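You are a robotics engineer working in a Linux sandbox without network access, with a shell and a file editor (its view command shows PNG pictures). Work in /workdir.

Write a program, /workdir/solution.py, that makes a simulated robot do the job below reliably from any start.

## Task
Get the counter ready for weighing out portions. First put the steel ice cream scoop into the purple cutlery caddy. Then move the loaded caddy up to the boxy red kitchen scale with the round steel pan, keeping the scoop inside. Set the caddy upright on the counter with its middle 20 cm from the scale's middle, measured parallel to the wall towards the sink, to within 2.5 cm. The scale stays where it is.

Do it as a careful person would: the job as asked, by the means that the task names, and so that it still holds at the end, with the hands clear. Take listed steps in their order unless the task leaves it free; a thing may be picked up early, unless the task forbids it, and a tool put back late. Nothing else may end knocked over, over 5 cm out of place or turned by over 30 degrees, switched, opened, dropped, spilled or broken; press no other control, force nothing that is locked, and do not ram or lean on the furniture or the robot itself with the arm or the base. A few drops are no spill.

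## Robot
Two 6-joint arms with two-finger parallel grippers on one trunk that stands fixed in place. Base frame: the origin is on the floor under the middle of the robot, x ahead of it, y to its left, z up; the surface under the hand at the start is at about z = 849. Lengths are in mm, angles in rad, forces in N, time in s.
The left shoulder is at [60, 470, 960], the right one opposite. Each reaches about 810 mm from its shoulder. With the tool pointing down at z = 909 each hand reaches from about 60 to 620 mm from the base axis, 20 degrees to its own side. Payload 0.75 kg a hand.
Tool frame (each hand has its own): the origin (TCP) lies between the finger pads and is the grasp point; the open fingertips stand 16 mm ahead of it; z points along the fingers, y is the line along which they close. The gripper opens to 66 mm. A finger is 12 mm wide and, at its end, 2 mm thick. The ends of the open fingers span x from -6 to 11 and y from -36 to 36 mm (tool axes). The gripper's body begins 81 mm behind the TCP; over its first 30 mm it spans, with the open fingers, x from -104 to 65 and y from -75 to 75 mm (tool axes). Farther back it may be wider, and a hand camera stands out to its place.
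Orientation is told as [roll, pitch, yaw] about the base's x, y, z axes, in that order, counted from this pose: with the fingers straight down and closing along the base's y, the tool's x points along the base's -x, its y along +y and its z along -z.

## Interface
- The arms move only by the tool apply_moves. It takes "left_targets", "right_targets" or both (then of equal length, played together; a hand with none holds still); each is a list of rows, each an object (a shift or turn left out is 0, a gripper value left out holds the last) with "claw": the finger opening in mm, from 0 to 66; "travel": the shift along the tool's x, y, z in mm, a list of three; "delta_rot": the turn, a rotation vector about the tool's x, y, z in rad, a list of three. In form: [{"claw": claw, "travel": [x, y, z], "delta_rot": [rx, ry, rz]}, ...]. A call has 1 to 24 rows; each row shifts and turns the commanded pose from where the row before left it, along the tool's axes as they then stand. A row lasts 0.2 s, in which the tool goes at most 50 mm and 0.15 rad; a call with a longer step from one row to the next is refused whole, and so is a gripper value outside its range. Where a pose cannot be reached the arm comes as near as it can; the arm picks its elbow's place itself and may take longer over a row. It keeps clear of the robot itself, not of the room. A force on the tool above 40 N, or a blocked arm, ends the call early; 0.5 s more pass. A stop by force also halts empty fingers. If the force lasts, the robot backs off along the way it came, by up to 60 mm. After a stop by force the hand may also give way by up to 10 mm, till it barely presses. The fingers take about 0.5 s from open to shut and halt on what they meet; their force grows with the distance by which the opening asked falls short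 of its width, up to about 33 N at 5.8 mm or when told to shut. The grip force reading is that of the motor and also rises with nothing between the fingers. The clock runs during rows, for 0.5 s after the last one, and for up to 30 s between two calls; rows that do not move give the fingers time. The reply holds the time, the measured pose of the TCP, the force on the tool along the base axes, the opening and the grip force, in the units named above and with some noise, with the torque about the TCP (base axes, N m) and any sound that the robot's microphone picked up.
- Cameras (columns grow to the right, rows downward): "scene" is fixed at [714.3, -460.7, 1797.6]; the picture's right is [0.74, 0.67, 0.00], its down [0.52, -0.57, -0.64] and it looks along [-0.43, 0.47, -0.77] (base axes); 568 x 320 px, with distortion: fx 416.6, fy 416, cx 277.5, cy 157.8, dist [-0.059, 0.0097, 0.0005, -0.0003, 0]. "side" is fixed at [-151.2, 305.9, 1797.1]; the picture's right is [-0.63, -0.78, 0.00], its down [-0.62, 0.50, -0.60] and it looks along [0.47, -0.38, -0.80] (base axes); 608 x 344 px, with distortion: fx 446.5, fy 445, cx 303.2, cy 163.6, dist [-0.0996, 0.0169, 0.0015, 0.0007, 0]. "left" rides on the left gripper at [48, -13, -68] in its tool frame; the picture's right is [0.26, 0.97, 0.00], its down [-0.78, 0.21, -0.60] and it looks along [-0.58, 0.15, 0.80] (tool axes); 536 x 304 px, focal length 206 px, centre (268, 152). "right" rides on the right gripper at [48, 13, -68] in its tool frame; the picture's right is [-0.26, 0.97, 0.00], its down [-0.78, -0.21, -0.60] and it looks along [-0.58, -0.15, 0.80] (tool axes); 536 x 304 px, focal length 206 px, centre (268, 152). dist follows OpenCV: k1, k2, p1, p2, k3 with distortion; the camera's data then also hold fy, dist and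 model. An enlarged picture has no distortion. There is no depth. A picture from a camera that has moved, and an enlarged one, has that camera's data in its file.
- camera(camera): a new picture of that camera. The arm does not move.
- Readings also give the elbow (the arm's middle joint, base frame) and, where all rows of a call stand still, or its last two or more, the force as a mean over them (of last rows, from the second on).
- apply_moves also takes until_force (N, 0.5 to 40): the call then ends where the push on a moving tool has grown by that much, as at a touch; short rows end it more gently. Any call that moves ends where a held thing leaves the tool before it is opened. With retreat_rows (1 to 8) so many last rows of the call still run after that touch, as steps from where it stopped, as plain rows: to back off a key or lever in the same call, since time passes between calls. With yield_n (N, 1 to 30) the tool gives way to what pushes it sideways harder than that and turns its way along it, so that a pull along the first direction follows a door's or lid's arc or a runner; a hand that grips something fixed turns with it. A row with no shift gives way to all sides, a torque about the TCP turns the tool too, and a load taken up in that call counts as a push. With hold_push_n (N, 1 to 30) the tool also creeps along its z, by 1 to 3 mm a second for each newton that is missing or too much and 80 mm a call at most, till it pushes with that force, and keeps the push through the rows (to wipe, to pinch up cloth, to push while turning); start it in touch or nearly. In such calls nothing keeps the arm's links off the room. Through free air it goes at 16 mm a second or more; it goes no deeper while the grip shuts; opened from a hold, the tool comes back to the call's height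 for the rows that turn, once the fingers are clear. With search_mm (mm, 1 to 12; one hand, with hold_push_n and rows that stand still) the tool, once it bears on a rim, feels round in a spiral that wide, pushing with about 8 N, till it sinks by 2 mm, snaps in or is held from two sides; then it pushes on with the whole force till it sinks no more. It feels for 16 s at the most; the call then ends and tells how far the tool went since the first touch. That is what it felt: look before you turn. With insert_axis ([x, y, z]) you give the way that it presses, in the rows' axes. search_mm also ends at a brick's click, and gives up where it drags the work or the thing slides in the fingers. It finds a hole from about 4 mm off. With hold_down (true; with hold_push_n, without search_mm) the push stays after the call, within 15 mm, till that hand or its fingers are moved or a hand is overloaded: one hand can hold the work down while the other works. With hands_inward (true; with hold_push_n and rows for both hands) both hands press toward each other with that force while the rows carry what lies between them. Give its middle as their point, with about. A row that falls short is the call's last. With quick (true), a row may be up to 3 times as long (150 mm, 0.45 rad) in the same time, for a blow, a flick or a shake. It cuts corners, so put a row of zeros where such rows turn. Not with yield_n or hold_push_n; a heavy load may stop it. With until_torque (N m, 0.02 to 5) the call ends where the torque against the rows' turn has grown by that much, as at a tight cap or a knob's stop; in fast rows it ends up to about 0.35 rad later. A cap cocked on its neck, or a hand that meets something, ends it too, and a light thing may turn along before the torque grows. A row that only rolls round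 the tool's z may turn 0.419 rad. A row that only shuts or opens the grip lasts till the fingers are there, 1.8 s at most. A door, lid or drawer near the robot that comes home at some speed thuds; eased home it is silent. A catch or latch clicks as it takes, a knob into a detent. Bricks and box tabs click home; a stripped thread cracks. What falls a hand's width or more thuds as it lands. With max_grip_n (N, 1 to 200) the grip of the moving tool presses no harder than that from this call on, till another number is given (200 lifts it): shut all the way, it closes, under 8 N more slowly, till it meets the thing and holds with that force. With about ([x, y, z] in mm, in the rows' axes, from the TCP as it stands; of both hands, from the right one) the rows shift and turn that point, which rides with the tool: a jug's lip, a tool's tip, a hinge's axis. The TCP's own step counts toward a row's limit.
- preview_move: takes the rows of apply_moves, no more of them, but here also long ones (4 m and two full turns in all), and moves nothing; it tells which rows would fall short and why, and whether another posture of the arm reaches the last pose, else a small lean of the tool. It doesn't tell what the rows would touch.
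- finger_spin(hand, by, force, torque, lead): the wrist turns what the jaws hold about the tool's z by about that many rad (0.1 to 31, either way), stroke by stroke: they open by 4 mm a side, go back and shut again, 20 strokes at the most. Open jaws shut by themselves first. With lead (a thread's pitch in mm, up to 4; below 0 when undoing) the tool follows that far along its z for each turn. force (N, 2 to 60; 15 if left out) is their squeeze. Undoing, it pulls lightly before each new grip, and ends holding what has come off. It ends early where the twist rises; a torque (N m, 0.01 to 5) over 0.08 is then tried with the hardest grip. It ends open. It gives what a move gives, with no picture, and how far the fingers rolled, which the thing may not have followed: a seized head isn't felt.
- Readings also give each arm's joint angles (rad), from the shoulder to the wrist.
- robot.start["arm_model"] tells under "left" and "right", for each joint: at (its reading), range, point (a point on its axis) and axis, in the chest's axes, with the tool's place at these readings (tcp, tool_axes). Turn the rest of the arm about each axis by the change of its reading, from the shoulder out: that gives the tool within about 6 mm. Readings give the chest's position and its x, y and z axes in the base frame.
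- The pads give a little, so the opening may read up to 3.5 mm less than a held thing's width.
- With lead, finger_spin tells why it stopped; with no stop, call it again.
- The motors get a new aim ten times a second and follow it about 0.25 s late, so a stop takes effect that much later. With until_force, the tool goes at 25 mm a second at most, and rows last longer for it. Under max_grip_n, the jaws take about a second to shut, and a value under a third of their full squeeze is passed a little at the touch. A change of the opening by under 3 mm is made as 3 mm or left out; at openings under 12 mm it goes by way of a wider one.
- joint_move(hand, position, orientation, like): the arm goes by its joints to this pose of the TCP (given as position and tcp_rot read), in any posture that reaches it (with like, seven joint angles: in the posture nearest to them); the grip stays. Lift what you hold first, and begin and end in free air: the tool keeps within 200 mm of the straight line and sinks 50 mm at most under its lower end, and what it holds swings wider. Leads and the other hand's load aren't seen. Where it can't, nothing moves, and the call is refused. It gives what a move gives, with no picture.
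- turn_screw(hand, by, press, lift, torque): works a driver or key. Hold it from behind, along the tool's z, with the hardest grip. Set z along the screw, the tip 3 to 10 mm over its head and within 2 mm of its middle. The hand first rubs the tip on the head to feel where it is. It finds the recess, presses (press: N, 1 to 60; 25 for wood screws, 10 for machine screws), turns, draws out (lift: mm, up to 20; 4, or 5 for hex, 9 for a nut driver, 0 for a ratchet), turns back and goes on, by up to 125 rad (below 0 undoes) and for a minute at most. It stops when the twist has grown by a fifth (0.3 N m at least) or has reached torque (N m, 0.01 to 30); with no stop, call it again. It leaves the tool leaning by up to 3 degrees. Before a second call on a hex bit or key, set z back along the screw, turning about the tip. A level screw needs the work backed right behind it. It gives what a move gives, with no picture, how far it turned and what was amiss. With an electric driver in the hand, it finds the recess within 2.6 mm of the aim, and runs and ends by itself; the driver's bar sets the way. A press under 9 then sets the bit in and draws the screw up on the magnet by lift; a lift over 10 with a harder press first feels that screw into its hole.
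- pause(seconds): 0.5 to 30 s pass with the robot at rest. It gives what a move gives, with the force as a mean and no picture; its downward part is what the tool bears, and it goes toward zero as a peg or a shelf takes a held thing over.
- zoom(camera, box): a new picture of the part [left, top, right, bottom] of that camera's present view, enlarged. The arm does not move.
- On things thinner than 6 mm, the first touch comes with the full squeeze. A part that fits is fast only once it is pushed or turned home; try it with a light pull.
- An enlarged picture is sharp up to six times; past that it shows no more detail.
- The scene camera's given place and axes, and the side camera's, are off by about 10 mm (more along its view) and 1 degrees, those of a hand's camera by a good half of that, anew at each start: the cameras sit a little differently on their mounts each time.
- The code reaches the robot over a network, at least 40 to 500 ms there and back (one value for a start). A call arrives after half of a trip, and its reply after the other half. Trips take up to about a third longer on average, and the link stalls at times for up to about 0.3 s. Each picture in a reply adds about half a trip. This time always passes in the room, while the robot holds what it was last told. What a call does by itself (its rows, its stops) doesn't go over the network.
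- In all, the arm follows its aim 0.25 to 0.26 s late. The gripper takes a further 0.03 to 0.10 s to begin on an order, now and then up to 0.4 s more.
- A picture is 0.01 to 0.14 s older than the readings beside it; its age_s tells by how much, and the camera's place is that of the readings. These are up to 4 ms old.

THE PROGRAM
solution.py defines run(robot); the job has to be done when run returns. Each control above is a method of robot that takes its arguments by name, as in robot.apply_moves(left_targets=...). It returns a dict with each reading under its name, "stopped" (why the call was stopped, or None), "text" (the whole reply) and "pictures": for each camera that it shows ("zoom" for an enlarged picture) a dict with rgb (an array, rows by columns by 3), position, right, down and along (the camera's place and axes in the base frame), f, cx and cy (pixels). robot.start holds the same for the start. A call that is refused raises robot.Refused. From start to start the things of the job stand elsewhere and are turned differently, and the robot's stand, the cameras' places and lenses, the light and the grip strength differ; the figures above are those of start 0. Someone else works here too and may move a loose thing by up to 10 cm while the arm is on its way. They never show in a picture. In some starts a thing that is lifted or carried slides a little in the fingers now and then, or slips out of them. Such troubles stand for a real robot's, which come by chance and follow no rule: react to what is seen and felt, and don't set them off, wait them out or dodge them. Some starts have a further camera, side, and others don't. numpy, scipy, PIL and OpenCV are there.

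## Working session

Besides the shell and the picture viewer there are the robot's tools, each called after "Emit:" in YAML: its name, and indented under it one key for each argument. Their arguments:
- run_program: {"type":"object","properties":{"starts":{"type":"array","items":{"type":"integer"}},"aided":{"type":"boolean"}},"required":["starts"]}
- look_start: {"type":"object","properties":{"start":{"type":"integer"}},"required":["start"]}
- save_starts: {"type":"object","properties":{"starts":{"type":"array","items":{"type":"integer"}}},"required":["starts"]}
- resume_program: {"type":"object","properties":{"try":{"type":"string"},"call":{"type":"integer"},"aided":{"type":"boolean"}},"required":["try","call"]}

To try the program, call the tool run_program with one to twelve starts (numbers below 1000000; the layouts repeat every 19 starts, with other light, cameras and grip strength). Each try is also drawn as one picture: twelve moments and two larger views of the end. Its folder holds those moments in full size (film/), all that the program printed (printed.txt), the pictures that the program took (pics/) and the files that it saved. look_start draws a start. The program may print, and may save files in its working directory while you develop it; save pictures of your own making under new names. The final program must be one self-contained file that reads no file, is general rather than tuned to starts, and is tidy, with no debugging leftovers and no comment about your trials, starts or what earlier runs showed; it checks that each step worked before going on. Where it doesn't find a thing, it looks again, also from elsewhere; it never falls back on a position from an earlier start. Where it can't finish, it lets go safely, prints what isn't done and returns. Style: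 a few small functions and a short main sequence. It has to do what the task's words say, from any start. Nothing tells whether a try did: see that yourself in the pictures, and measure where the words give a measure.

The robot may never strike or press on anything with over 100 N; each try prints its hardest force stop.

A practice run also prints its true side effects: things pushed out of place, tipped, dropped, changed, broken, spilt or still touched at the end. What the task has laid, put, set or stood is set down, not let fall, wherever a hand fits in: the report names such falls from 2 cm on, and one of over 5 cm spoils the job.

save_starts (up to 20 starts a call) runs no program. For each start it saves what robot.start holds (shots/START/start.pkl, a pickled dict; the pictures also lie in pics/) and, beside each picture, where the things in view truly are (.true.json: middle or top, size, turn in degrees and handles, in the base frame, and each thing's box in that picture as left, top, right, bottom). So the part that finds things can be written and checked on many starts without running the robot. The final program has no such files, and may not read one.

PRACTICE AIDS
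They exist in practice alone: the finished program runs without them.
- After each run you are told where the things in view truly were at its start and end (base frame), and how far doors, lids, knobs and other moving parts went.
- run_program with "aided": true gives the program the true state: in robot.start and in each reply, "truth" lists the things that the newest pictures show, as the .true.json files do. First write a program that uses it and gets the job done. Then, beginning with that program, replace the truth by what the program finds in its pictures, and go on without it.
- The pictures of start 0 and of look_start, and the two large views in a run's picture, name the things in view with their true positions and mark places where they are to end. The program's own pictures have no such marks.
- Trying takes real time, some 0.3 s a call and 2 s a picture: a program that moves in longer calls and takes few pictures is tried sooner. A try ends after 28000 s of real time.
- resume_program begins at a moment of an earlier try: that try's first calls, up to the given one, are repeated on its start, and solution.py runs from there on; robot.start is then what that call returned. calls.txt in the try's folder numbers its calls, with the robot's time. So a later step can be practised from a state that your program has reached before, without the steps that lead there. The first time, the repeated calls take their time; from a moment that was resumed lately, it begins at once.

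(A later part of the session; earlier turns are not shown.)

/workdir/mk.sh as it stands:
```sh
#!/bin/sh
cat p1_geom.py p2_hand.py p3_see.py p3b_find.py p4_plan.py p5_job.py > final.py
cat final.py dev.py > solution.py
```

```bash
cd /workdir; cat p4_plan.py p5_job.py
```

```text
# ---------------------------------------------------------------- planning

ENOUGH = 40.0   # a margin above this makes a plan no better
LEAST = 8.0     # a plan needs this margin


def scoop_grips(along, flips):
    """Tool poses in the scoop's frame that take it by the handle, and a cost for each."""
    x, lean, roll, flip = grid(along, np.radians([-40, -30, -15, 0, 15, 30, 40]), np.radians([-10, 0, 10]), flips)
    grips = frame(x, roll=roll) @ frame(pitch=lean) @ frame(yaw=flip) @ DOWN
    grips[:, 2, 3] = COUNTER_Z - AXIS_Z - moved(grips, FINGER_ENDS)[..., 2].min(1)
    return grips, 10 * np.abs(lean) + 40 * np.abs(roll)


def pick_margin(cell, hand, tools):
    """The margin for coming straight down on the scoop at these tool poses."""
    solids = cell.solids()
    return np.minimum(np.minimum(hand.margin(tools, solids), hand.margin(raised(tools, 70), solids, fingers(OPEN))),
                      clearance(moved(tools, fingers(OPEN)[:, :3]), fingers(OPEN)[:, 3], solids[1:]))


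def ways_in(cell, hand, grips):
    """For each grip, ways of the scoop into the caddy, bowl first: tool poses above, halfway and
    at the bottom, and a merit for each way."""
    lean, spin = grid(np.radians([-22, -11, 0, 11, 22]), np.radians(np.arange(0, 360, 15)))
    upended = frame(pitch=np.pi / 2 - lean) @ frame(roll=spin) @ frame(-BOWL_X)
    stages = ((0, RIM_Z + BOWL_R + 25), (15, RIM_Z - 40), (60, COUNTER_Z + BOWL_R + 4))
    ways = np.stack([standing(cell.places["caddy"]) @ frame(shift * lean, z=z) @ upended for shift, z in stages], 1)
    tools = ways[None] @ grips[:, None, None]
    margin = hand.margin(tools, cell.solids(), fingers(30) - [0, 0, 0, 18]).min(2)
    return tools, np.where(margin > LEAST, np.minimum(margin, ENOUGH) - 20 * (np.radians(22) - np.abs(lean)), -np.inf)


def free_spots(cell):
    """Poses in which the scoop could be laid on the counter."""
    caddy, cloth = cell.places["caddy"], cell.places.get("cloth", [0, 600])
    x, y, yaw = grid(np.arange(70, 330, 30), np.arange(caddy[1] - 240, cloth[1] - 270, 30), np.radians(np.arange(0, 360, 20)))
    spots = frame(cell.edge + x, y, AXIS_Z, yaw=yaw)
    body = moved(spots, SCOOP_BODY[:, :3])
    free = clearance(body, SCOOP_BODY[:, 3], cell.solids()[1:]) > 35
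    return spots[free & (body[..., 0].min(1) > cell.edge + 45)]


def plan_scoop(cell):
    """(hand, grip, spot): spot is None if this grip puts the scoop in, else where to lay it for a better one."""
    scoop = standing(cell.places["scoop"], AXIS_Z)
    spots = np.concatenate([scoop[None], free_spots(cell)])
    grips, cost = scoop_grips([-62], [0])
    merit = np.full((2, len(spots), len(grips)), -np.inf)
    for hand, table in zip(cell.hands, merit):
        way_in = ways_in(cell, hand, grips)[1].max(1)
        ok = way_in > -np.inf
        margin = pick_margin(cell, hand, spots[:, None] @ grips[ok])
        table[:, ok] = np.where(margin > LEAST, np.minimum(margin, way_in[ok] + 10) + 0.2 * way_in[ok] - cost[ok], -np.inf)
    side, k = np.unravel_index(merit[:, 0].argmax(), merit[:, 0].shape)
    best, plan = merit[side, 0, k], (cell.hands[side], grips[k], None)
    good = np.argsort(-merit.max((0, 2)))[:400]
    spots, onward = spots[good], merit.max((0, 2))[good]
    bonus = 0.2 * onward - np.linalg.norm(spots[:, :3, 3] - scoop[:3, 3], axis=1) / 60 - 22
    grips, cost = scoop_grips([-45, -20], [0, np.pi])
    for hand in cell.hands:
        here = np.minimum(pick_margin(cell, hand, scoop @ grips), ENOUGH)
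        for k in np.argsort(cost - here)[:16]:
            margin = np.minimum(pick_margin(cell, hand, spots @ grips[k]), here[k])
            total = np.where(margin > LEAST, np.minimum(margin - cost[k], onward) + bonus, -np.inf)
            if total.max() > best:
                best, plan = total.max(), (hand, grips[k], spots[total.argmax()])
    if best == -np.inf:
        raise Mishap("the scoop can't be brought to the caddy from where it lies")
    return plan


def caddy_grips():
    """Tool poses in the caddy's frame that pinch one of its walls, and a cost for each."""
    yaw, shift, lean, flip = grid(np.arange(4) * np.pi / 2, np.arange(-30, 31, 10), np.radians(np.arange(-50, 51, 10)), [0, np.pi])
    short = np.abs(np.sin(yaw)) > 0.5
    length, across = np.where(short, CADDY_HALF[::-1, None], CADDY_HALF[:, None])
    grips = frame(yaw=yaw) @ frame(shift, across, RIM_Z - 14, pitch=lean) @ frame(yaw=flip) @ DOWN
    # The leaning inner finger must come out over the next wall.
    fits = length - shift * np.sign(lean) > 31 * np.tan(np.abs(lean) + 0.28) + 10
    fits &= np.abs(shift) < length - 25
    return grips[fits], (12 * np.abs(lean) + 0.35 * np.abs(shift) + 10 * short)[fits]


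def carry_path(start, end, count):
    """Poses of the caddy on a straight way, just above the counter, from one place to another."""
    x, y, yaw = np.linspace(start, end, count).T
    return frame(x, y, 22.0, yaw=yaw)


def plan_caddy(cell, shift):
    """(hand, grip, move): move shifts the caddy that far, or as much of it as one grip can, and may turn it."""
    caddy = cell.places["caddy"]
    grips, cost = caddy_grips()
    tools, inner = standing(caddy) @ grips, fingers(PINCH)
    handle = np.min([clearance(moved(raised(tools, z), inner[:, :3]), inner[:, 3], cell.handle_solids()) for z in (0, 25, 50)], 0)
    others = cell.solids(without="caddy")
    for share in (1.0, 0.75, 0.5, 0.25):
        best, plan = -np.inf, None
        for hand in cell.hands:
            here = hand.margin(np.stack([tools, raised(tools)]), cell.solids()).min(0)
            here = np.minimum(here, 1.5 * handle + 8)
            ok = np.flatnonzero(here > LEAST)
            for yaw in np.radians([0, -20, 20, -45, 45, -70, 70, -90, 90]) if len(ok) else ():
                move = np.r_[share * shift, yaw]
                path, there = carry_path(caddy, caddy + move, 7), standing(caddy + move) @ grips[ok]
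                margin = hand.margin(np.concatenate([path[:, None] @ grips[ok], [there, raised(there)]]), others).min(0)
                passing = clearance(moved(path, CADDY_BODY[:, :3]), CADDY_BODY[:, 3], others).min() + 10
                margin = np.minimum(np.minimum(margin, here[ok]), passing)
                merit = np.where(margin > LEAST, np.minimum(margin, ENOUGH) - cost[ok] - 15 * abs(yaw), -np.inf)
                if merit.max() > best:
                    best, plan = merit.max(), (hand, grips[ok[merit.argmax()]], move)
        if plan:
            return plan
    raise Mishap("the caddy can't be taken where it stands")


def view_poses(cell, hand, names, steepness):
    """Tool poses from which the hand's camera may look at these things, and a merit for each:
    best are safe and near ones that show them whole, looking down at about that angle."""
    things = [moved(standing(cell.places[name]), OUTLINES[name]) for name in names]
    middle = np.mean([thing.mean(0) for thing in things], 0)
    bearing = np.arctan2(*(middle - hand.shoulder)[1::-1])
    yaw, tilt, distance, ahead = grid(bearing + np.radians(np.arange(-75, 76, 15)), np.radians(np.arange(-10, 61, 10)),
                                      np.arange(280, 740, 40), [0.22, 0.3, 0.4, 0.5])
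    tools = frame(pitch=-tilt, yaw=yaw) @ DOWN
    sight = tools[:, :3, 2] * np.cos(ahead)[:, None] - tools[:, :3, 0] * np.sin(ahead)[:, None]
    eyes = middle - distance[:, None] * sight
    tools[:, :3, 3] = eyes - tools[:, :3, :3] @ hand.mount[:3, 3]
    clear = cv2.erode(clear_view(hand.side, hand.lens["rgb"].shape).astype(np.uint8), np.ones((25, 25)))
    seen = sample(clear, project(dict(hand.lens, pose=tools @ hand.mount), np.vstack(things))).mean(1)
    solids, t = cell.solids(), np.linspace(0.35, 1, 8)[:, None]
    in_sight = np.min([clearance((1 - t) * thing.mean(0) + t * eyes[:, None], 0, solids) for thing in things], 0)
    margin = hand.margin(tools, solids, hand.front)
    merit = 0.5 * np.minimum(margin, 50) + 200 * seen + np.minimum(in_sight, 30) - distance / 8
    return tools, np.where(margin > 22, merit - 50 * np.abs(np.arcsin(-sight[:, 2]) - steepness), -np.inf)


# ---------------------------------------------------------------- the counter

class Cell:
    """The two hands and what is known of the counter."""

    def __init__(self, robot):
        self.robot = robot
        self.hands = [Hand(robot, "left"), Hand(robot, "right")]
        self.places = {}
        self.edge = None      # x of the counter's front edge
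        self.filled = False   # whether the scoop has been let go in the caddy
        self.handle = None    # points of the scoop's handle in the caddy's frame, when last seen there

    def other(self, hand):
        return self.hands[hand is self.hands[0]]

    def handle_solids(self):
        points = [] if self.handle is None else moved(standing(self.places["caddy"]), self.handle)
        return [solid((x, y, 0), 13, 13, z - 13, z + 13, 13) for x, y, z in points]

    def solids(self, without=None):
        """What the arms have to keep clear of; the counter comes first."""
        solids = [solid((0, 0, 0), 2000, 2000, 0, COUNTER_Z - 15), solid((-100, 0, 0), 290, 600, 0, 915)]
        if self.edge is not None:
            solids.append(solid((self.edge + COUNTER_DEPTH + 200, 0, 0), 200, 2000, 0, 2000))
        if "cloth" in self.places:
            drainer = self.places["cloth"] * [1, 1, 0] + [45, 10, 0]
            solids += [solid(drainer, 195, 192, 0, 1045, 30), solid(drainer + [25, 0, 0], 170, 192, 0, 1135, 30)]
        if "scale" in self.places:
            scale = self.places["scale"]
            solids += [solid(scale, 80, 80, 0, 1020, 10), solid(scale, 102, 102, 1025, 1062, 102)]
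        if "caddy" in self.places and without != "caddy":
            solids += [solid(self.places["caddy"], *(CADDY_HALF + 1.5), 0, RIM_Z, 8)] + self.handle_solids()[-1:]
        return solids

    def go(self, hand, tool):
        other = self.other(hand)
        elbow, wrist, pose = other.links(other.joints(other.pose())[0])
        parts = ((elbow, 50), ((elbow + wrist) / 2, 60), (wrist, 60), ((wrist + pose[:3, 3]) / 2, 95), (pose[:3, 3], 45))
        hand.swing(tool, self.solids() + [solid((x, y, 0), r, r, z - r, z + r, r) for (x, y, z), r in parts])

    def park(self, hand, inward=0.7, tilt=0.55):
        """Hold the hand high and near its shoulder, turned inward and tilted forward by these angles."""
        side = -np.sign(hand.shoulder[1])
        pose = frame(*(hand.shoulder + [190, side * 120 * inward, 235]), pitch=-tilt, yaw=side * inward) @ DOWN
        if np.linalg.norm(hand.aim - pose) > 2:
            self.go(hand, pose)

    def overviews(self, hands):
        """Pictures of the counter from one place after another."""
        for view in ((0.7, 0.55), None, (0.0, 0.85), (0.0, 0.4), (0.6, 0.2), (1.1, 0.6)):
            for hand in hands if view else ():
                self.park(self.other(hand))
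                self.park(hand, *view)
                yield hand.picture()
            for camera in () if view else sorted(set(self.robot.start["pictures"]) - {"left", "right"}):
                for hand in self.hands:
                    self.park(hand)
                yield prepared(self.robot.camera(camera=camera)["pictures"][camera], camera)

    def close_views(self, names, hands, steepness, count):
        """That many pictures of these things, each from the best place not yet used."""
        options = [view_poses(self, hand, names, steepness) for hand in hands]
        for _ in range(count):
            hand, (tools, merit) = max(zip(hands, options), key=lambda option: option[1][1].max())
            if merit.max() == -np.inf:
                return
            tool = tools[merit.argmax()]
            merit[np.linalg.norm(tools[:, :3, 3] - tool[:3, 3], axis=1) < 110] = -np.inf
            self.park(self.other(hand))
            self.go(hand, tool)
            yield hand.picture()


def spot(cell, pic, name, close):
    """The thing's place if the picture shows it well enough, else None."""
    if name != "scoop":
        seen = find_box(pic, name)
        return seen.place if seen and seen.share > 0.6 and seen.cost < 45 else None
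    if close:
        score, place = find_scoop(pic, cell.places["scoop"], (130, 130), 2)
    else:
        score, place = find_scoop(pic, (cell.edge + 240, -60), (240, 440), 3)
    return place if score > (0.5 if close else 0.38) else None


def survey(cell):
    """Find roughly the counter's edge and the things that stand on it."""
    for pic in cell.overviews(cell.hands):
        cell.edge = cell.edge or find_edge(pic)
        for name in set(HULLS) - set(cell.places):
            place = spot(cell, pic, name, False)
            if place is not None:
                cell.places[name] = place
        if cell.edge and set(HULLS) <= set(cell.places):
            break
    if not (cell.edge and {"caddy", "scale"} <= set(cell.places)):
        raise Mishap("the counter's edge, the caddy or the scale wasn't found")


def locate(cell, name, hands):
    """Look closely at the thing, where it was last or else wherever it seems to be; returns the picture."""
    for place in chain([cell.places.get(name)], (spot(cell, pic, name, False) for pic in cell.overviews(hands))):
        if place is not None:
            cell.places[name] = place
            for pic in cell.close_views([name], hands, 0.8 if name == "scale" else 1.25, 1):
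                place = spot(cell, pic, name, True)
                if place is not None:
                    cell.places[name] = place
                    return pic
    raise Mishap("the %s wasn't found" % name)


def scoop_is_in_caddy(cell):
    """Find the caddy and, if the scoop has been put there, see how its handle leans."""
    first = locate(cell, "caddy", cell.hands)
    cell.handle = None
    for pic in chain([first], cell.close_views(["caddy"], cell.hands, 1.0, 3)) if cell.filled else ():
        seen = find_box(pic, "caddy", cell.places["caddy"])
        score, handle = find_handle(pic, seen.place) if seen else (0, None)
        if score > 0.35:
            cell.handle = handle
            return True
    return False


def way_to_goal(cell):
    """The shift that the caddy still needs, from pictures that show it together with the scale."""
    names, shifts = ["caddy", "scale"], []
    for pic in cell.close_views(names, cell.hands, 0.85, 4):
        seen = [find_box(pic, name) for name in names]
        if all(s and s.share > 0.6 and s.cost < 45 for s in seen):
            outlines = {name: s.outline for name, s in zip(names, seen)}
            caddy, scale = fit_boxes(pic, outlines, [s.place for s in seen], [200, 200, 0.5])[1]
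            cell.places["scale"] = scale
            shift = (scale - caddy)[:2] + GOAL_OFFSET
            for earlier in shifts:
                if np.linalg.norm(shift - earlier) < 12:
                    return (shift + earlier) / 2
            shifts.append(shift)
    if shifts:
        return np.median(shifts, axis=0)
    locate(cell, "scale", cell.hands)
    return (cell.places["scale"] - cell.places["caddy"])[:2] + GOAL_OFFSET


# ---------------------------------------------------------------- the job

def pick_scoop(cell, hand, grip):
    """Take the scoop by its handle and lift it; returns the pose in which it lay."""
    locate(cell, "scoop", [hand])
    scoop = standing(cell.places["scoop"], AXIS_Z)
    cell.go(hand, raised(scoop @ grip, 70))
    hand.settle(raised(scoop @ grip, 70), 6)
    score, place = find_scoop(hand.picture(), cell.places["scoop"], (45, 45), 1.5)
    change = np.linalg.inv(scoop) @ standing(place, AXIS_Z) if score > 0.35 else None
    if change is None or change[0, 0] < np.cos(0.15) or abs(change[0, 3]) > 30 or abs((change @ grip - grip)[1, 3]) > 22:
        raise Mishap("the scoop no longer lies where it was seen")
    scoop = scoop @ frame(y=(change @ grip - grip)[1, 3])
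    hand.settle(raised(scoop @ grip, 45), 8)
    hand.claw(56)
    if hand.touch_down(scoop @ grip) > 16:
        raise Mishap("the fingers didn't get down to the scoop")
    hand.claw(0)
    if not 15 < hand.width() < 33:
        raise Mishap("the fingers didn't close on the scoop's handle")
    swung = [frame(grip[0, 3], pitch=angle) @ frame(-grip[0, 3]) for angle in (0, 0.25, 0.5)]
    hand.front = np.vstack([fingers(30)] + [carried(SCOOP_BODY, np.linalg.inv(pose) @ grip) for pose in swung])
    hand.settle(raised(scoop @ grip, 70), 15)
    return scoop


def lay_scoop(cell, hand, grip, spot):
    cell.go(hand, raised(spot @ grip, 70))
    hand.settle(raised(spot @ grip, 50), 8)
    hand.touch_down(spot @ grip)
    cell.places["scoop"] = np.r_[spot[:2, 3], np.arctan2(spot[1, 0], spot[0, 0])]
    hand.release(50)


def aim_scoop(cell, hand, grip):
    """Bring the bowl over the middle of the caddy, going by what the hand sees; returns the way in."""
    held, checked = grip, False
    for _ in range(7):
        (ways,), (merit,) = ways_in(cell, hand, held[None])
        if merit.max() == -np.inf:
            raise Mishap("the scoop can't be put into the caddy with this grip")
        turning = np.linalg.norm((ways[:, 0] - hand.pose())[:, :3, :3], axis=(1, 2))
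        way = ways[(merit - checked * 40 * turning).argmax()]
        bowl = moved(np.stack([hand.pose(), way[0]]) @ np.linalg.inv(held), SCOOP_BODY[-1:, :3])
        if checked and np.linalg.norm((bowl[0] - bowl[1])[0, :2]) < 7 and turning.min() < 0.3:
            return way
        cell.go(hand, way[0])
        hand.settle(way[0])
        pic = hand.picture()
        score, held = find_held_scoop(pic, hand.pose(), grip)
        if score < 0.25:
            raise Mishap("the scoop's bowl doesn't show in the hand")
        hand.front = np.vstack([fingers(30), carried(SCOOP_BODY, held)])
        seen = find_box(pic, "caddy", cell.places["caddy"])
        checked = bool(seen) and seen.cost < 30
        if checked:
            cell.places["caddy"] = seen.place
        else:
            locate(cell, "caddy", [cell.other(hand)])
            cell.park(cell.other(hand))
    raise Mishap("the scoop couldn't be brought over the caddy")


def insert_scoop(cell, hand, grip):
    above, halfway, bottom = aim_scoop(cell, hand, grip)
    hand.nudge(raised(above, -20))
    hand.nudge(halfway)
    if hand.touch_down(bottom) > 35:
        hand.settle(above, 10)
        raise Mishap("the scoop didn't go down into the caddy")
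    hand.claw(45)
    cell.filled, hand.front = True, fingers(OPEN)
    clear = raised(hand.pose(), 20)
    hand.settle(clear, 8)
    hand.settle(raised(clear, 15) @ frame(z=-60), 12)
    hand.claw(OPEN)


def fetch_scoop(cell):
    """Put the scoop into the caddy, or first lay it where it can be gripped for that."""
    locate(cell, "scoop", cell.hands)
    hand, grip, spot = plan_scoop(cell)
    origin = pick_scoop(cell, hand, grip)
    try:
        if spot is None:
            insert_scoop(cell, hand, grip)
        else:
            lay_scoop(cell, hand, grip, spot)
    except Mishap:
        if 15 < hand.width() < 33:
            lay_scoop(cell, hand, grip, origin)
        raise


def move_caddy(cell, shift):
    """Pinch a wall of the caddy, carry it by shift and set it down."""
    hand, grip, move = plan_caddy(cell, shift)
    cell.park(cell.other(hand))
    cell.go(hand, raised(standing(cell.places["caddy"]) @ grip))
    hand.settle(raised(standing(cell.places["caddy"]) @ grip), 6)
    seen = find_box(hand.picture(), "caddy", cell.places["caddy"])
    if not seen or seen.cost > 35 or np.linalg.norm((seen.place - cell.places["caddy"]) * [1, 1, 200]) > 40:
        raise Mishap("the caddy no longer stands where it was seen")
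    cell.places["caddy"] = start = seen.place
    hand.claw(PINCH)
    for height in (45, 20, 0):
        hand.settle(raised(standing(start) @ grip, height), 5)
    hand.claw(0)
    if not 0.8 < hand.width() < 8:
        raise Mishap("the fingers didn't close on the caddy's wall")
    for pose in carry_path(start, start + move, int(np.linalg.norm(move * [1, 1, 120]) / 50) + 2):
        hand.settle(pose @ grip, 7)
    cell.places["caddy"] = start + move
    hand.settle(pose @ grip, 3)
    hand.touch_down(standing(start + move) @ grip)
    hand.release(36)


def let_go(cell):
    """After a mishap: set down what a hand still holds, open it and lift it clear."""
    for hand in cell.hands:
        if 0.8 < hand.width() < 33:
            hand.touch_down(raised(hand.pose(), -20))
        if hand.width() < OPEN - 4:
            hand.release(max(36, hand.width()) if hand.width() > 0.8 else 0)


def run(robot):
    cell = Cell(robot)
    undone = "The scoop isn't in the caddy, and the caddy isn't at the scale."
    for attempt in range(14):
        try:
            let_go(cell)
            if "scoop" not in cell.places:
                survey(cell)
                locate(cell, "scale", cell.hands)
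            if not scoop_is_in_caddy(cell):
                fetch_scoop(cell)
                continue
            shift = way_to_goal(cell)
            undone = "The loaded caddy isn't at its place by the scale."
            if np.linalg.norm(shift) < 10 + attempt:
                undone = None
                break
            move_caddy(cell, shift)
        except (Mishap, robot.Refused) as trouble:
            print("Trying again:", trouble)
    let_go(cell)
    for hand in cell.hands:
        cell.park(hand)
    print(undone or "Done.")
```

```bash
cd /workdir; cat p3_see.py p3b_find.py; cat dev.py; cat t5.py; cat logs.py
```

```text
# ---------------------------------------------------------------- seeing

# Where the open fingers may show in the left hand's picture; the right one is its mirror image.
FINGER_OUTLINES = ([(0, 88), (215, 70), (218, 110), (135, 304), (0, 304)],
                   [(325, 135), (345, 110), (536, 175), (536, 304), (350, 304)])
FINGER_GAP = [(248, 150), (290, 150), (292, 301), (188, 301)]   # what shows between them when they hold the scoop
# Points whose hull is the coloured part of each thing, in the thing's own frame.
HULLS = {"caddy": np.vstack([rounded_ring(67.5, 45, 13, COUNTER_Z + z) for z in (3, 131)]),
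         "scale": np.vstack([rounded_ring(75, 75, 19, COUNTER_Z + z) for z in (10, 152)]),
         "cloth": np.array([(x, y, z) for y in (-138, 138) for x, z in
                            ((-130, 1040), (-95, 1085), (-40, 1120), (30, 1134), (156, 1126))], float)}
OUTLINES = dict(HULLS, scoop=balls([-105, 0, 105], [-30, 30], [AXIS_Z])[:, :3])   # what a picture of each should show
FIRST_YAWS = {"caddy": (0, 0.8, 1.57, -0.8), "scale": (0, 0.5, -0.5), "cloth": (0,)}
BOWL_MOUTH = frame(BOWL_X, 0, 7, pitch=-0.12)

Sighting = namedtuple("Sighting", "place share outline cost")


def camera_pose(pic):
    pose = np.eye(4)
    pose[:3] = np.column_stack([pic["right"], pic["down"], pic["along"], pic["position"]])
    return pose


def clear_view(camera, shape, holding=False):
    """Mask of the pixels that no finger hides."""
    clear = np.zeros(shape[:2], np.uint8)
    if holding:
        cv2.fillPoly(clear, [np.int32(FINGER_GAP)], 1)
    else:
        clear[2:-2, 2:-2] = 1
    if camera in ("left", "right") and not holding:
        cv2.fillPoly(clear, [np.int32(outline) for outline in FINGER_OUTLINES], 0)
    return (clear[:, ::-1] if camera == "right" else clear) > 0


def prepared(pic, camera, holding=False):
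    return dict(pic, pose=camera_pose(pic), clear=clear_view(camera, pic["rgb"].shape, holding))


def skewed(pic, rotvec, lift=0.0):
    """The picture with its camera turned about the point where the fingers meet, and lifted."""
    pose = pic["pose"].copy()
    pivot = pose[:3, 3] + 85 * pose[:3, 2]
    pose[:3, :3] = turn(rotvec) @ pose[:3, :3]
    pose[:3, 3] = pivot - 85 * pose[:3, 2] + [0, 0, lift]
    return dict(pic, pose=pose)


def project(pic, points):
    local = (points - pic["pose"][..., None, :3, 3]) @ pic["pose"][..., :3, :3]
    u = np.clip(local[..., :2] / np.maximum(local[..., 2:], 1.0), -5, 5)
    if "dist" in pic:
        r2 = np.minimum((u * u).sum(-1, keepdims=True), 1.5)
        u = u * (1 + pic["dist"][0] * r2 + pic["dist"][1] * r2 * r2)
    return u * [pic["f"], pic.get("fy", pic["f"])] + [pic["cx"] - 0.5, pic["cy"] - 0.5]


def rays(pic, pixels):
    u = (pixels + 0.5 - np.array([pic["cx"], pic["cy"]])) / pic["f"]
    ray = np.concatenate([u, np.ones(u.shape[:-1] + (1,))], -1) @ pic["pose"][:3, :3].T
    return ray / np.linalg.norm(ray, axis=-1, keepdims=True)


def sample(image, pixels):
    """The image's values at the pixels; zero outside it."""
    u, v = np.moveaxis(np.rint(pixels).astype(int), -1, 0)
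    inside = (u >= 0) & (v >= 0) & (u < image.shape[1]) & (v < image.shape[0])
    values = image[v * inside, u * inside]
    values[~inside] = 0
    return values


def camera_skew(pic, expected):
    """The camera's error of orientation, from the room's edges along and across the wall and upright."""
    grey = cv2.cvtColor(pic["rgb"], cv2.COLOR_RGB2GRAY)
    grey = np.clip(150 * np.sqrt(grey / (np.median(grey) + 1)), 0, 255).astype(np.uint8)
    lines = cv2.createLineSegmentDetector(0, 0.9, 0.6, 1.0).detect(grey)[0]
    if lines is None:
        return expected
    lines = lines.reshape(-1, 2, 2).astype(float)
    length = np.linalg.norm(lines[:, 1] - lines[:, 0], axis=1)
    keep = (length > 18) & sample(bare(pic), lines.mean(1))
    lines, length = lines[keep], length[keep]
    normal = np.cross(rays(pic, lines[:, 0]), rays(pic, lines[:, 1]))
    normal /= np.linalg.norm(normal, axis=1, keepdims=True)
    middle = rays(pic, lines.mean(1))

    def misfit(skew, slack):
        back = turn(skew).T
        off = np.abs(normal @ back) / np.sqrt(np.maximum(1 - (middle @ back) ** 2, 0.05))
        off = off.min(1) / (slack * np.hypot(0.003, 0.4 / length))
        return np.r_[off * np.sqrt(np.minimum(length, 120) / 25 / (1 + off * off / 2)), (skew - expected) / 0.03]

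    fits = []
    for start in expected + 0.05 * np.vstack([np.zeros(3), np.eye(3), -np.eye(3)]):
        rough = least_squares(misfit, start, args=(3,), x_scale=0.01, max_nfev=25)
        fits.append(least_squares(misfit, rough.x, args=(1,), x_scale=0.01, max_nfev=25))
    return min(fits, key=lambda fit: fit.cost).x


def tinted(pic, name):
    """Mask of the pixels that have the thing's colour."""
    r, g, b = cv2.GaussianBlur(pic["rgb"].astype(np.float32), (0, 0), 0.7).transpose(2, 0, 1)
    if name == "caddy":
        return np.minimum(r, b) - g > 0.17 * (np.maximum(r, b) + 10)
    if name == "scale":
        return (r - 2 * g + b > 0.3 * (r + 10)) & (b - g < 0.2 * (r - g))
    return b - np.maximum(r, g) > 0.33 * (b + 10)


def bare(pic):
    """Mask of the pixels that show neither a finger nor a coloured thing."""
    coloured = np.any([tinted(pic, name) for name in HULLS], 0).astype(np.uint8)
    coloured = cv2.morphologyEx(coloured, cv2.MORPH_OPEN, np.ones((3, 3)))
    return pic["clear"] & (cv2.dilate(coloured, np.ones((7, 7))) == 0)


def beyond(pixels, shape):
    """How far each pixel lies outside the hull of the shape's pixels."""
    hull = shape[cv2.convexHull(shape.astype(np.float32), returnPoints=False)[:, 0]]
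    edge = np.roll(hull, -1, 0) - hull
    normal = edge[:, ::-1] * [1, -1] / np.maximum(np.hypot(*edge.T), 1e-9)[:, None]
    return (pixels @ normal.T - (hull * normal).sum(1)).max(-1)


def hull_area(pixels):
    return cv2.contourArea(cv2.convexHull(pixels.astype(np.float32))) + 1


def fit_boxes(pic, outlines, starts, leeway):
    """Places that make the things' shapes run along their outlines, parts of which may be hidden."""
    def shapes(v):
        view = skewed(pic, v[:3], v[3])
        return [project(view, moved(standing(p), HULLS[name])) for name, p in zip(outlines, v[4:].reshape(-1, 3))]

    def misfit(v, rough):
        parts = [v[:4] / [0.012, 0.02, 0.012, 8], ((v[4:].reshape(-1, 3) - starts) / leeway).ravel()]
        for outline, shape in zip(outlines.values(), shapes(v)):
            off = (beyond(outline, shape) + 0.75) / (np.sqrt(len(outline)) / 2 if rough else 1)
            off = np.where(off > 0, np.sqrt(np.log1p(off * off)), off / np.sqrt(1 + off * off / 2))
            parts.append(off * np.sqrt(80 / len(off)))
        return np.concatenate(parts)

    v = np.r_[np.zeros(4), np.ravel(starts)]
    for rough in (True, False):
        fit = least_squares(misfit, v, args=(rough,), x_scale=[0.005] * 3 + [3] + [3, 3, 0.03] * len(starts), max_nfev=20)
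        v = fit.x
    return fit.cost, v[4:].reshape(-1, 3), shapes(v)


def find_box(pic, name, guess=None):
    """Where the caddy, the scale or the cloth shows in the picture, or None."""
    mask = cv2.morphologyEx(tinted(pic, name).astype(np.uint8), cv2.MORPH_CLOSE, np.ones((3, 3)))
    blobs = []
    for contour in sorted(cv2.findContours(mask, cv2.RETR_EXTERNAL, cv2.CHAIN_APPROX_NONE)[0], key=cv2.contourArea):
        ray = rays(pic, contour[:, 0].mean(0))
        spot = pic["pose"][:3, 3] + ray * (HULLS[name][:, 2].mean() - pic["pose"][2, 3]) / min(ray[2], -0.01)
        if cv2.contourArea(contour) > 150 and 200 < spot[0] < 900 and abs(spot[1]) < 850:
            blobs.append((contour[:, 0].astype(float), spot[:2]))
    if not blobs:
        return None
    pixels = np.vstack([blob for blob, spot in blobs if np.linalg.norm(spot - blobs[-1][1]) < 130])
    outline = pixels[(beyond(pixels, pixels) > -1.5 - len(pixels) / 400) & sample(pic["clear"], pixels)]
    if len(outline) < 25:
        return None
    if guess is None:
        fits = [fit_boxes(pic, {name: outline}, [np.r_[blobs[-1][1], yaw]], [200, 200, 0.5]) for yaw in FIRST_YAWS[name]]
    else:
        fits = [fit_boxes(pic, {name: outline}, [guess], [15, 15, 0.06])]
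    cost, (place,), (shape,) = min(fits, key=lambda fit: fit[0])
    return Sighting(place, hull_area(pixels) / hull_area(shape), outline, cost)


def top_view(pic, image, xs, ys, z):
    """The image as it would show from straight above, were all of it at height z."""
    points = np.stack(np.broadcast_arrays(xs[:, None], ys, z), -1)
    return cv2.remap(image.astype(np.uint8), project(pic, points).astype(np.float32), None, cv2.INTER_LINEAR)


def find_edge(pic):
    """x of the inner side of the pale strip along the counter's front, or None."""
    xs, ys = np.arange(150, 700, 4.0), np.arange(-600, 500, 10.0)
    grey, seen = (top_view(pic, image, xs, ys, COUNTER_Z) for image in (pic["rgb"].mean(-1), bare(pic)))
    level = np.array([np.median(row[ok > 0]) if ok.sum() > 10 else 0 for row, ok in zip(grey, seen)])
    strip = (level > 1.7 * np.median(level[(xs > 430) & (level > 0)])) & (xs < 430)
    return xs[strip].max() if strip.any() else None


def scoop_stencil(yaw, pitch):
    """The lying scoop from above, on a grid of that pitch: positive on it, negative around it."""
    x, y = np.meshgrid(*[np.arange(-120, 120.1, pitch)] * 2, indexing="ij")
    along, across = x * np.cos(yaw) + y * np.sin(yaw), y * np.cos(yaw) - x * np.sin(yaw)
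    s = np.clip(along, -84, 50)
    handle = np.hypot(along - s, across) - np.interp(s, [-84, -45, -15, 15, 50], [11, 14, 12, 8.5, 8])
    gap = np.minimum(handle, np.hypot(along - BOWL_X, across) - BOWL_R)
    on, around = gap < 0, (gap > 3) & (gap < 17)
    return (on / on.sum() - around / around.sum()).astype(np.float32)


def find_scoop(pic, middle, reach, pitch):
    """(score, place) of the best match for the lying scoop within reach of middle."""
    xs, ys = (np.arange(m - r - 120, m + r + 120, pitch) for m, r in zip(middle[:2], reach))
    rgb, seen = top_view(pic, pic["rgb"], xs, ys, AXIS_Z), top_view(pic, bare(pic), xs, ys, AXIS_Z) > 0
    if seen.mean() < 0.02:
        return 0.0, None
    filled = np.where(seen[..., None], rgb, np.median(rgb[seen], axis=0).astype(np.uint8))
    smooth = cv2.GaussianBlur(rgb.astype(np.float32), (0, 0), 1.2 / pitch)
    light = np.log((smooth + 8) / (cv2.medianBlur(filled, int(90 / pitch) | 1) + np.float32(8)))
    small, large = (np.ones((int(size / pitch) | 1,) * 2) for size in (6, 10))
    busy = cv2.morphologyEx(light.mean(-1), cv2.MORPH_GRADIENT, small)
    busy = cv2.erode(cv2.morphologyEx(busy, cv2.MORPH_CLOSE, large), small)
    cool = 1.7 * light[..., 2] - 0.7 * light[..., 0]
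    steel = (np.clip(np.maximum(cool / 0.35, busy / 0.45), 0, 1) - 0.45) * seen
    yaws = np.radians(np.arange(0, 360, 2 * pitch))
    scores = np.array([cv2.matchTemplate(steel.astype(np.float32), scoop_stencil(yaw, pitch), cv2.TM_CCORR) for yaw in yaws])
    k, i, j = np.unravel_index(scores.argmax(), scores.shape)
    return scores.max(), np.array([xs[i] + 120, ys[j] + 120, yaws[k]])


def find_held_scoop(pic, tool, grip):
    """(score, grip) as the glinting mouth of the bowl shows it; the scoop may have swung in the fingers."""
    swing, aside = grid(np.radians(np.arange(-20, 52, 0.5)), np.arange(-14, 15, 2))
    poses = frame(grip[0, 3], aside, pitch=swing) @ frame(-grip[0, 3])
    angle, radius = grid(np.radians(np.arange(0, 360, 20)), [11, 21])
    mouth = moved(BOWL_MOUTH, np.column_stack([radius * np.cos(angle), radius * np.sin(angle), 0 * angle]))
    on = project(pic, moved(tool @ np.linalg.inv(grip) @ poses, mouth))
    lip = on[:, (radius == 21) & (np.cos(angle) > -0.2)]
    around = np.concatenate([lip + [0, 5], lip + 0.3 * (lip - on.mean(1, keepdims=True)) + [0, 5]], 1)
    green = cv2.GaussianBlur(pic["rgb"][..., 1].astype(np.float32), (0, 0), 0.7)
    light = np.log((green + 25) / (np.median(green) + 25))
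    busy = cv2.morphologyEx(np.maximum(light, 0), cv2.MORPH_GRADIENT, np.ones((1, 7)))
    steel = np.clip(busy / 0.5, 0, 1) * ~tinted(pic, "caddy")
    scores = sample(steel, on).mean(1) - sample(steel, around).mean(1)
    best = (scores - (aside / 50) ** 2).argmax()
    return scores[best], np.linalg.inv(poses[best]) @ grip


def find_handle(pic, caddy):
    """(score, points along the handle in the caddy's frame) for the likeliest way the scoop leans in the caddy."""
    rim = np.array([(x, y) for x in np.linspace(-52, 52, 11) for y in np.linspace(-30, 30, 7) if max(abs(x) / 52, abs(y) / 30) > 0.99])
    x, y, k = grid(np.linspace(-42, 42, 7), np.linspace(-20, 20, 3), np.arange(len(rim)))
    bowl = np.column_stack([x, y, np.full(len(k), COUNTER_Z + 24)])
    axis = np.column_stack([rim[k], np.full(len(k), RIM_Z)]) - bowl
    axis /= np.linalg.norm(axis, axis=1, keepdims=True)
    handles = (bowl[:, None] + np.linspace(75, 155, 5)[:, None] * axis[:, None])[axis[:, 2] < 0.97]
    ends = moved(standing(caddy), handles[:, 3:])
    angle = np.radians(np.arange(0, 360, 30))
    circle = np.column_stack([np.cos(angle), np.sin(angle)]) @ pic["pose"][:3, :2].T
    on, around = (project(pic, ends[:, :, None] + radius * circle) for radius in (6, 21))
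    white = cv2.GaussianBlur(pic["rgb"].astype(np.float32), (0, 0), 1).min(-1)
    steel = np.clip((white + 10) / (np.median(white[bare(pic)]) + 10) - 0.8, 0, 1) * ~tinted(pic, "caddy") * pic["clear"]
    scores = sample(steel, on).mean((1, 2)) - np.sort(sample(steel, around), -1)[..., :10].mean((1, 2))
    return scores.max(), handles[scores.argmax()]


# ======== development wrapper
import pickle, time, traceback, inspect, io, builtins
LOG=[]; TRUE={}; NCALL=[0]; CELL=[]; FORCES=[]; LAST={}
NAMES={'scoop':'ice cream scoop','caddy':'purple cutlery caddy','scale':'scale pan','cloth':'blue dish cloth'}
TXT=[None]
def say(*a):
    if TXT[0]: builtins.print(' '.join(str(x) for x in a).replace('.0,',',').replace('.0]',']').replace(', ',','),file=TXT[0],flush=True)
def ii(v): return np.round(v).astype(int).tolist()
def where():
    n=[f.function for f in inspect.stack(0)]
    for k in('aim_scoop','way_to_goal','survey','locate','scoop_is_in_caddy','pick_scoop','move_caddy','lay_scoop','insert_scoop','let_go'):
        if k in n:
            if k=='locate' or (k=='aim_scoop' and 'locate' in n): return ('over ' if 'overviews' in n else 'look ')+[f.frame.f_locals['name'] for f in inspect.stack(0) if f.function=='locate'][0]
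            return k
class Spy:
    def __init__(s,r): s.r=r; s.start=r.start; s.Refused=r.Refused; s.take(r.start)
    def take(s,res):
        for t in res.get('truth',[]): TRUE[t['name']]=t
    def __getattr__(s,n):
        def f(**k):
            res=getattr(s.r,n)(**k); NCALL[0]+=1; s.take(res)
            if res['stopped']: say(NCALL[0],'STOP',res['stopped'][:90],res['left_contact_force'],res['right_contact_force'])
            if n=='apply_moves':
                sd='left' if 'left_targets' in k else 'right'; FORCES.append((res[sd+'_joint angles'],res[sd+'_contact_force'],res['stopped']))
                for key in res:
                    if any(w in key for w in('sound','heard','short')): say(NCALL[0],key,res[key])
            if n=='camera':
                c=k['camera']; h=[h for h in CELL[0].hands if h.side==c]
                LOG.append(dict(tag=where(),side=c,pic=res['pictures'][c],T=dict(TRUE),call=NCALL[0],places=dict(CELL[0].places),skew=np.zeros(3),edge=CELL[0].edge))
            return res
        return f
def true_place(n):
    t=TRUE.get(NAMES[n]); return None if t is None else np.array([*t['centre'][:2],np.radians(t.get('yaw',0))])
def err(n,p):
    t=true_place(n) if AIDED[0] else None
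    if p is None: return None
    if t is None: return ii(p*[1,1,57.3])
    per={'scoop':360,'caddy':180}.get(n,90); return 'e',ii(np.r_[(p-t)[:2],(np.degrees(p[2]-t[2])+per/2)%per-per/2])
def state():
    s=TRUE.get(NAMES['scoop']); c=TRUE.get(NAMES['caddy'])
    return f"S{s['centre']} y{s['yaw']:.0f} t{s['tilt']} C{c['centre']} y{c['yaw']:.0f} t{c['tilt']}" if s and c else ''
def wrap(obj,name,after):
    g=obj[name] if isinstance(obj,dict) else getattr(obj,name)
    def f(*a,**k):
        r=g(*a,**k); after(r,*a); return r
    obj.__setitem__(name,f) if isinstance(obj,dict) else setattr(obj,name,f)
AIDED=[False]; G=globals()
def _pic(r,h): LOG[-1].update(skew=h.skew,pose=rotated(h.pose(),-h.skew),width=h.width())
def _claw(r,h,o):
    if o!=OPEN: say(NCALL[0],where(),h.side[0],'claw',round(o),f"w{h.width()}",ii(h.pose()[:3,3]),f"lag{h.pose()[2,3]-h.aim[2,3]:.0f}",state())
def tag(): return f"{NCALL[0]} {LOG[-1]['tag']} {LOG[-1]['side']}" if LOG else ''
def _box(r,pic,name,guess=None):
    if r is not None and LOG[-1]['tag'] not in('way_to_goal','survey') or r is None and LOG[-1]['tag']!='survey': say(tag(),name,r and (err(name,r.place),f"sh{r.share:.2f} c{r.cost:.0f}"))
def _held(r,pic,tool,grip):
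    LOG[-1]['grip']=grip; rel=r[1]@np.linalg.inv(grip); x=''
    if AIDED[0]:
        t=TRUE[NAMES['scoop']]; c=np.array(t['centre']); u=c-t['handles'][0]; x=('bowl-caddy',ii((c+71*u/np.linalg.norm(u)-TRUE[NAMES['caddy']]['centre'])[:2]))
    say(tag(),f"held {r[0]:.2f} swing {np.degrees(np.arctan2(rel[2,0],rel[0,0])):.0f}",x)
def _fit(r,pic,o,*a):
    if len(o)==2: say(tag(),'pair',ii((r[1][1]-r[1][0])[:2]+GOAL_OFFSET),f"c{r[0]:.0f}",('true',ii((true_place('scale')-true_place('caddy'))[:2]+GOAL_OFFSET)) if AIDED[0] else '')
def _grip(g): return ii(g[:3,3]),np.round(g[:3,2],2).tolist(),'x',ii(g[:3,0])
def instrument():
    wrap(Hand,'picture',_pic); wrap(Hand,'claw',_claw); wrap(Cell,'__init__',lambda r,c,rb:CELL.append(c))
    wrap(Hand,'touch_down',lambda r,h,g:LAST.update(td=r) or say(NCALL[0],where(),f"touch {r:.0f}"))
    wrap(G,'find_box',_box); wrap(G,'find_held_scoop',_held); wrap(G,'fit_boxes',_fit)
    wrap(G,'find_scoop',lambda r,*a:say(tag(),f"scoop {r[0]:.2f}",err('scoop',r[1])))
    wrap(G,'find_handle',lambda r,*a:say(tag(),f"handle {r[0]:.2f}",ii(r[1][-1]),state()))
    wrap(G,'survey',lambda r,c:say(NCALL[0],'survey edge',c.edge,*[(n,err(n,p)) for n,p in c.places.items()]))
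    wrap(G,'plan_scoop',lambda r,c:say('plan',r[0].side,*_grip(r[1]),None if r[2] is None else np.round(r[2][:2,[3,0]],1).tolist()))
    wrap(G,'plan_caddy',lambda r,c,s:say('plan',r[0].side,*_grip(r[1]),ii(r[2]*[1,1,57.3])))
    G['print']=lambda *a:say(NCALL[0],'PRINT',*a)
real_run=run
def run(robot):
    TXT[0]=open('log.txt','w'); AIDED[0]='truth' in robot.start; instrument()
    try: real_run(Spy(robot))
    except Exception: say(traceback.format_exc()); builtins.print('CRASH')
    pickle.dump(LOG,open('log.pkl','wb')); pickle.dump(FORCES,open('forces.pkl','wb'))
import sys,time
from data import *
from solution import *
from solution import _grip
OX={0:0,1:0,2:50,3:0,4:100,5:100,6:50,7:50,8:100,9:0,10:0,11:50,12:100,13:50,14:50,15:50,16:100,17:50,18:50}
class Rb: pass
def mkcell(s):
    d,T=load(s); r=Rb(); r.start=d; cell=Cell(r); TRUE.clear(); TRUE.update(T)
    for n in NAMES:
        if NAMES[n] in T: cell.places[n]=true_place(n)
    cell.places.setdefault('cloth',np.array([589+OX[s],518,0.])); cell.places.setdefault('scale',np.array([520,-520,0.])); cell.edge=258+OX[s]
    return cell
if __name__=='__main__':
  for s in range(19):
    cell=mkcell(s); t=time.time()
    try:
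        hand,grip,spot=plan_scoop(cell); out=[hand.side[0],_grip(grip)[1],None if spot is None else ii(spot[:2,3]),round(time.time()-t,1)]
        if spot is not None:
            cell.places['scoop']=np.r_[spot[:2,3],np.arctan2(spot[1,0],spot[0,0])]; hand,grip,spot=plan_scoop(cell); out+=['then',hand.side[0],_grip(grip)[1],spot is None]
        w,m=ways_in(cell,hand,grip[None]); out+=['in',round(m.max()),'pick',pick_margin(cell,hand,(standing(cell.places['scoop'],AXIS_Z)@grip)[None]).round()]
    except Mishap as e: out=[e]
    shift=(cell.places['scale']-cell.places['caddy'])[:2]+GOAL_OFFSET
    for sx,sy in((1,1),(1,-1),(-1,1),(-1,-1)):
        b=np.array([-42*sx,-20*sy,873]); u=np.array([52*sx,30*sy,981])-b; cell.handle=b+np.linspace(75,155,5)[:,None]*u/np.linalg.norm(u)
        try: hand,grip,move=plan_caddy(cell,shift); out+=[f"|{hand.side[0]}{grip[0,3]:.0f},{grip[1,3]:.0f} l{np.degrees(np.arccos(-grip[2,2])):.0f} {np.linalg.norm(move[:2])/np.linalg.norm(shift):.2g} y{np.degrees(move[2]):.0f}"]
        except Mishap: out+=['|FAIL']
    print(s,*out)
import pickle,glob,numpy as np
NAMES={'scoop':'ice cream scoop','caddy':'purple cutlery caddy','scale':'scale pan','cloth':'blue dish cloth'}
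def entries(tag,pat='0*'):
    for f in sorted(glob.glob(f'runs/{pat}/log.pkl')):
        if int(f[5:8])<6: continue
        for e in pickle.load(open(f,'rb')):
            if (e['tag']==tag or (not isinstance(tag,str) and e['tag'] in tag)) and e['pic'] is not None:
                e['run']=f.split('/')[1].replace('start','s'); yield e
def place(e,n):
    t=e['T'][NAMES[n]]; return np.array([*t['centre'][:2],np.radians(t.get('yaw',0))])
```

```bash
cd /workdir; ./mk.sh; cat data.py viz.py; time python t5.py
```

```text
import pickle, json, glob, os, numpy as np
def load(s):
    d=pickle.load(open(f'shots/{s}/start.pkl','rb')); T={}
    for k in range(s%19,200,19):
        for f in glob.glob(f'shots/{k}/pics/*.true.json'):
            for t in json.load(open(f))['things']:
                if k==s or t['name'] not in T: T[t['name']]=t
    return d,T
def starts(): return sorted(int(x) for x in os.listdir('shots'))
import numpy as np, cv2, pickle
def proj(pic,P):
    P=np.asarray(P,float); M=np.array([pic['right'],pic['down'],pic['along']])
    c=(P-pic['position'])@M.T; x=c[...,:2]/np.maximum(c[...,2:],1)
    if 'dist' in pic:
        k1,k2,p1,p2,k3=pic['dist']; r=(x**2).sum(-1,keepdims=True); a,b=x[...,:1],x[...,1:]
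        x=x*(1+k1*r+k2*r*r)+np.concatenate([2*p1*a*b+p2*(r+2*a*a),p1*(r+2*b*b)+2*p2*a*b],-1)
    return x*[pic['f'],pic.get('fy',pic['f'])]+[pic['cx'],pic['cy']]
def poly(im,pic,P,col,closed=True,k=1):
    cv2.polylines(im,[np.round(((proj(pic,P)+0.0)*k-0.5)*8).astype(np.int32)],closed,col,1,cv2.LINE_AA,3)
def box(im,pic,c,s,yaw,col,k=1):
    a=np.radians(yaw);R=np.array([[np.cos(a),-np.sin(a),0],[np.sin(a),np.cos(a),0],[0,0,1]])
    S=np.array([[1,1],[1,-1],[-1,-1],[-1,1]])
    lo=np.c_[S,-np.ones(4)]*np.array(s)/2@R.T+c; hi=np.c_[S,np.ones(4)]*np.array(s)/2@R.T+c
    poly(im,pic,lo,col,k=k);poly(im,pic,hi,col,k=k)
    for a,b in zip(lo,hi): poly(im,pic,[a,b],col,k=k)
def overlay(pic,T,k=1):
    im=cv2.resize(pic['rgb'],None,fx=k,fy=k).copy()
    for n in('purple cutlery caddy','dial scale','ice cream scoop'):
        if n in T: box(im,pic,T[n]['centre'],T[n]['size'],T[n]['yaw'],(0,255,0),k)
    return im
def sheet(ims,cols,out,size=None):
    if size: ims=[cv2.resize(i,size,interpolation=cv2.INTER_AREA) for i in ims]
    ims=list(ims)+[np.zeros_like(ims[0])]*(-len(ims)%cols)
    cv2.imwrite(out,np.vstack([np.hstack(ims[i:i+cols]) for i in range(0,len(ims),cols)])[:,:,::-1])
0 l [0.26, 0.0, -0.97] None 1.0 in 29 pick [42.] |r-20,-44 l20 1 y-45 |r-66,0 l10 1 y0 |r-0,-44 l20 1 y-45 |r-0,-44 l20 1 y-45
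1 l [-0.64, 0.0, -0.77] [418, 199] 1.0 then l [0.5, 0.0, -0.87] True in 31 pick [53.] |r-0,-44 l40 1 y-45 |r-20,-44 l30 1 y-45 |r-10,-44 l30 1 y-45 |r-0,-44 l30 1 y-45
2 l [0.0, 0.17, -0.98] [528, 226] 0.9 then l [0.5, 0.0, -0.87] True in 31 pick [53.] |FAIL |FAIL |FAIL |FAIL
3 r [0.64, 0.0, -0.77] None 0.9 in 31 pick [40.] |r-20,-44 l30 1 y-45 |r-20,-44 l30 1 y-45 |r-10,-44 l30 1 y-45 |r-0,-44 l30 1 y-45
4 l [-0.64, 0.0, -0.77] [458, 98] 0.4 then r [0.5, 0.0, -0.87] True in 31 pick [48.] |r-20,-44 l30 1 y-45 |r-20,-44 l30 1 y-45 |r-10,-44 l30 1 y-45 |r-0,-44 l30 1 y-45
5 l [-0.26, 0.0, -0.97] [428, 101] 0.5 then r [0.5, 0.0, -0.87] True in 33 pick [47.] |r-0,-44 l40 0.75 y-20 |r0,44 l40 0.75 y20 |r-0,-44 l40 0.75 y-20 |r0,44 l40 0.75 y20
6 l [0.0, -0.17, -0.98] None 0.7 in 20 pick [24.] |l0,44 l40 0.5 y-20 |l0,44 l40 0.5 y-20 |l10,44 l40 0.25 y0 |l0,44 l40 0.5 y-20
7 l [0.0, 0.0, -1.0] None 0.8 in 19 pick [29.] |r-0,-44 l40 1 y-20 |r0,44 l40 1 y20 |r-0,-44 l40 1 y-20 |r0,44 l40 1 y20
8 l [0.0, 0.17, -0.98] [428, 143] 0.4 then r [0.64, 0.0, -0.77] True in 32 pick [40.] |r-66,-10 l0 1 y0 |r-20,44 l30 1 y0 |r-0,-44 l20 1 y-45 |r-10,44 l30 1 y0
9 l [0.5, 0.0, -0.87] None 1.3 in 32 pick [42.] |r-66,0 l0 1 y0 |r-20,44 l20 1 y0 |r10,44 l10 1 y0 |r0,44 l20 1 y0
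10 l [-0.64, 0.0, -0.77] [388, 118] 1.1 then l [0.26, 0.0, -0.97] True in 29 pick [41.] |r-30,44 l0 1 y0 |r-20,44 l10 1 y0 |r10,44 l10 1 y0 |r10,44 l10 1 y0
11 l [0.0, 0.17, -0.98] None 0.9 in 20 pick [33.] |r0,44 l40 1 y20 |r0,44 l40 1 y20 |r-0,-44 l40 1 y-20 |r0,44 l40 1 y20
12 l [0.26, 0.0, -0.97] None 1.0 in 29 pick [71.] |r-66,0 l0 1 y0 |r-20,44 l30 1 y0 |r-0,-44 l10 1 y-70 |r-10,44 l30 1 y0
13 l [-0.64, 0.0, -0.77] [438, 115] 0.8 then r [0.5, 0.0, -0.87] True in 33 pick [46.] |r-30,44 l20 1 y20 |r-20,44 l30 1 y0 |r-0,-44 l20 1 y-45 |r0,44 l20 1 y20
14 l [0.0, 0.0, -1.0] [438, 119] 0.6 then r [0.5, 0.0, -0.87] True in 33 pick [43.] |r-20,44 l30 1 y20 |r0,44 l40 1 y20 |r-0,-44 l40 1 y-20 |r-20,44 l30 1 y20
15 l [-0.64, 0.0, -0.77] [438, 119] 0.9 then r [0.5, 0.0, -0.87] True in 33 pick [43.] |r-66,0 l0 1 y0 |r-20,44 l20 1 y0 |r10,44 l20 1 y0 |r0,44 l20 1 y0
16 l [0.0, 0.17, -0.98] None 0.8 in 20 pick [24.] |r-20,-44 l20 1 y-45 |r-66,0 l20 1 y-45 |r-0,-44 l20 1 y-45 |r-0,-44 l20 1 y-45
17 l [0.26, 0.0, -0.97] [438, 20] 0.6 then r [0.5, 0.0, -0.87] True in 33 pick [46.] |r-66,0 l0 1 y0 |r-20,44 l20 1 y0 |r10,44 l20 1 y0 |r0,44 l20 1 y0
18 l [0.0, 0.0, -1.0] None 0.7 in 19 pick [49.] |r-66,0 l20 1 y-20 |r-66,0 l20 1 y-20 |r-66,-10 l10 1 y0 |r-66,10 l10 1 y0
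real	0m30.455s
user	0m29.837s
sys	0m0.704s
```

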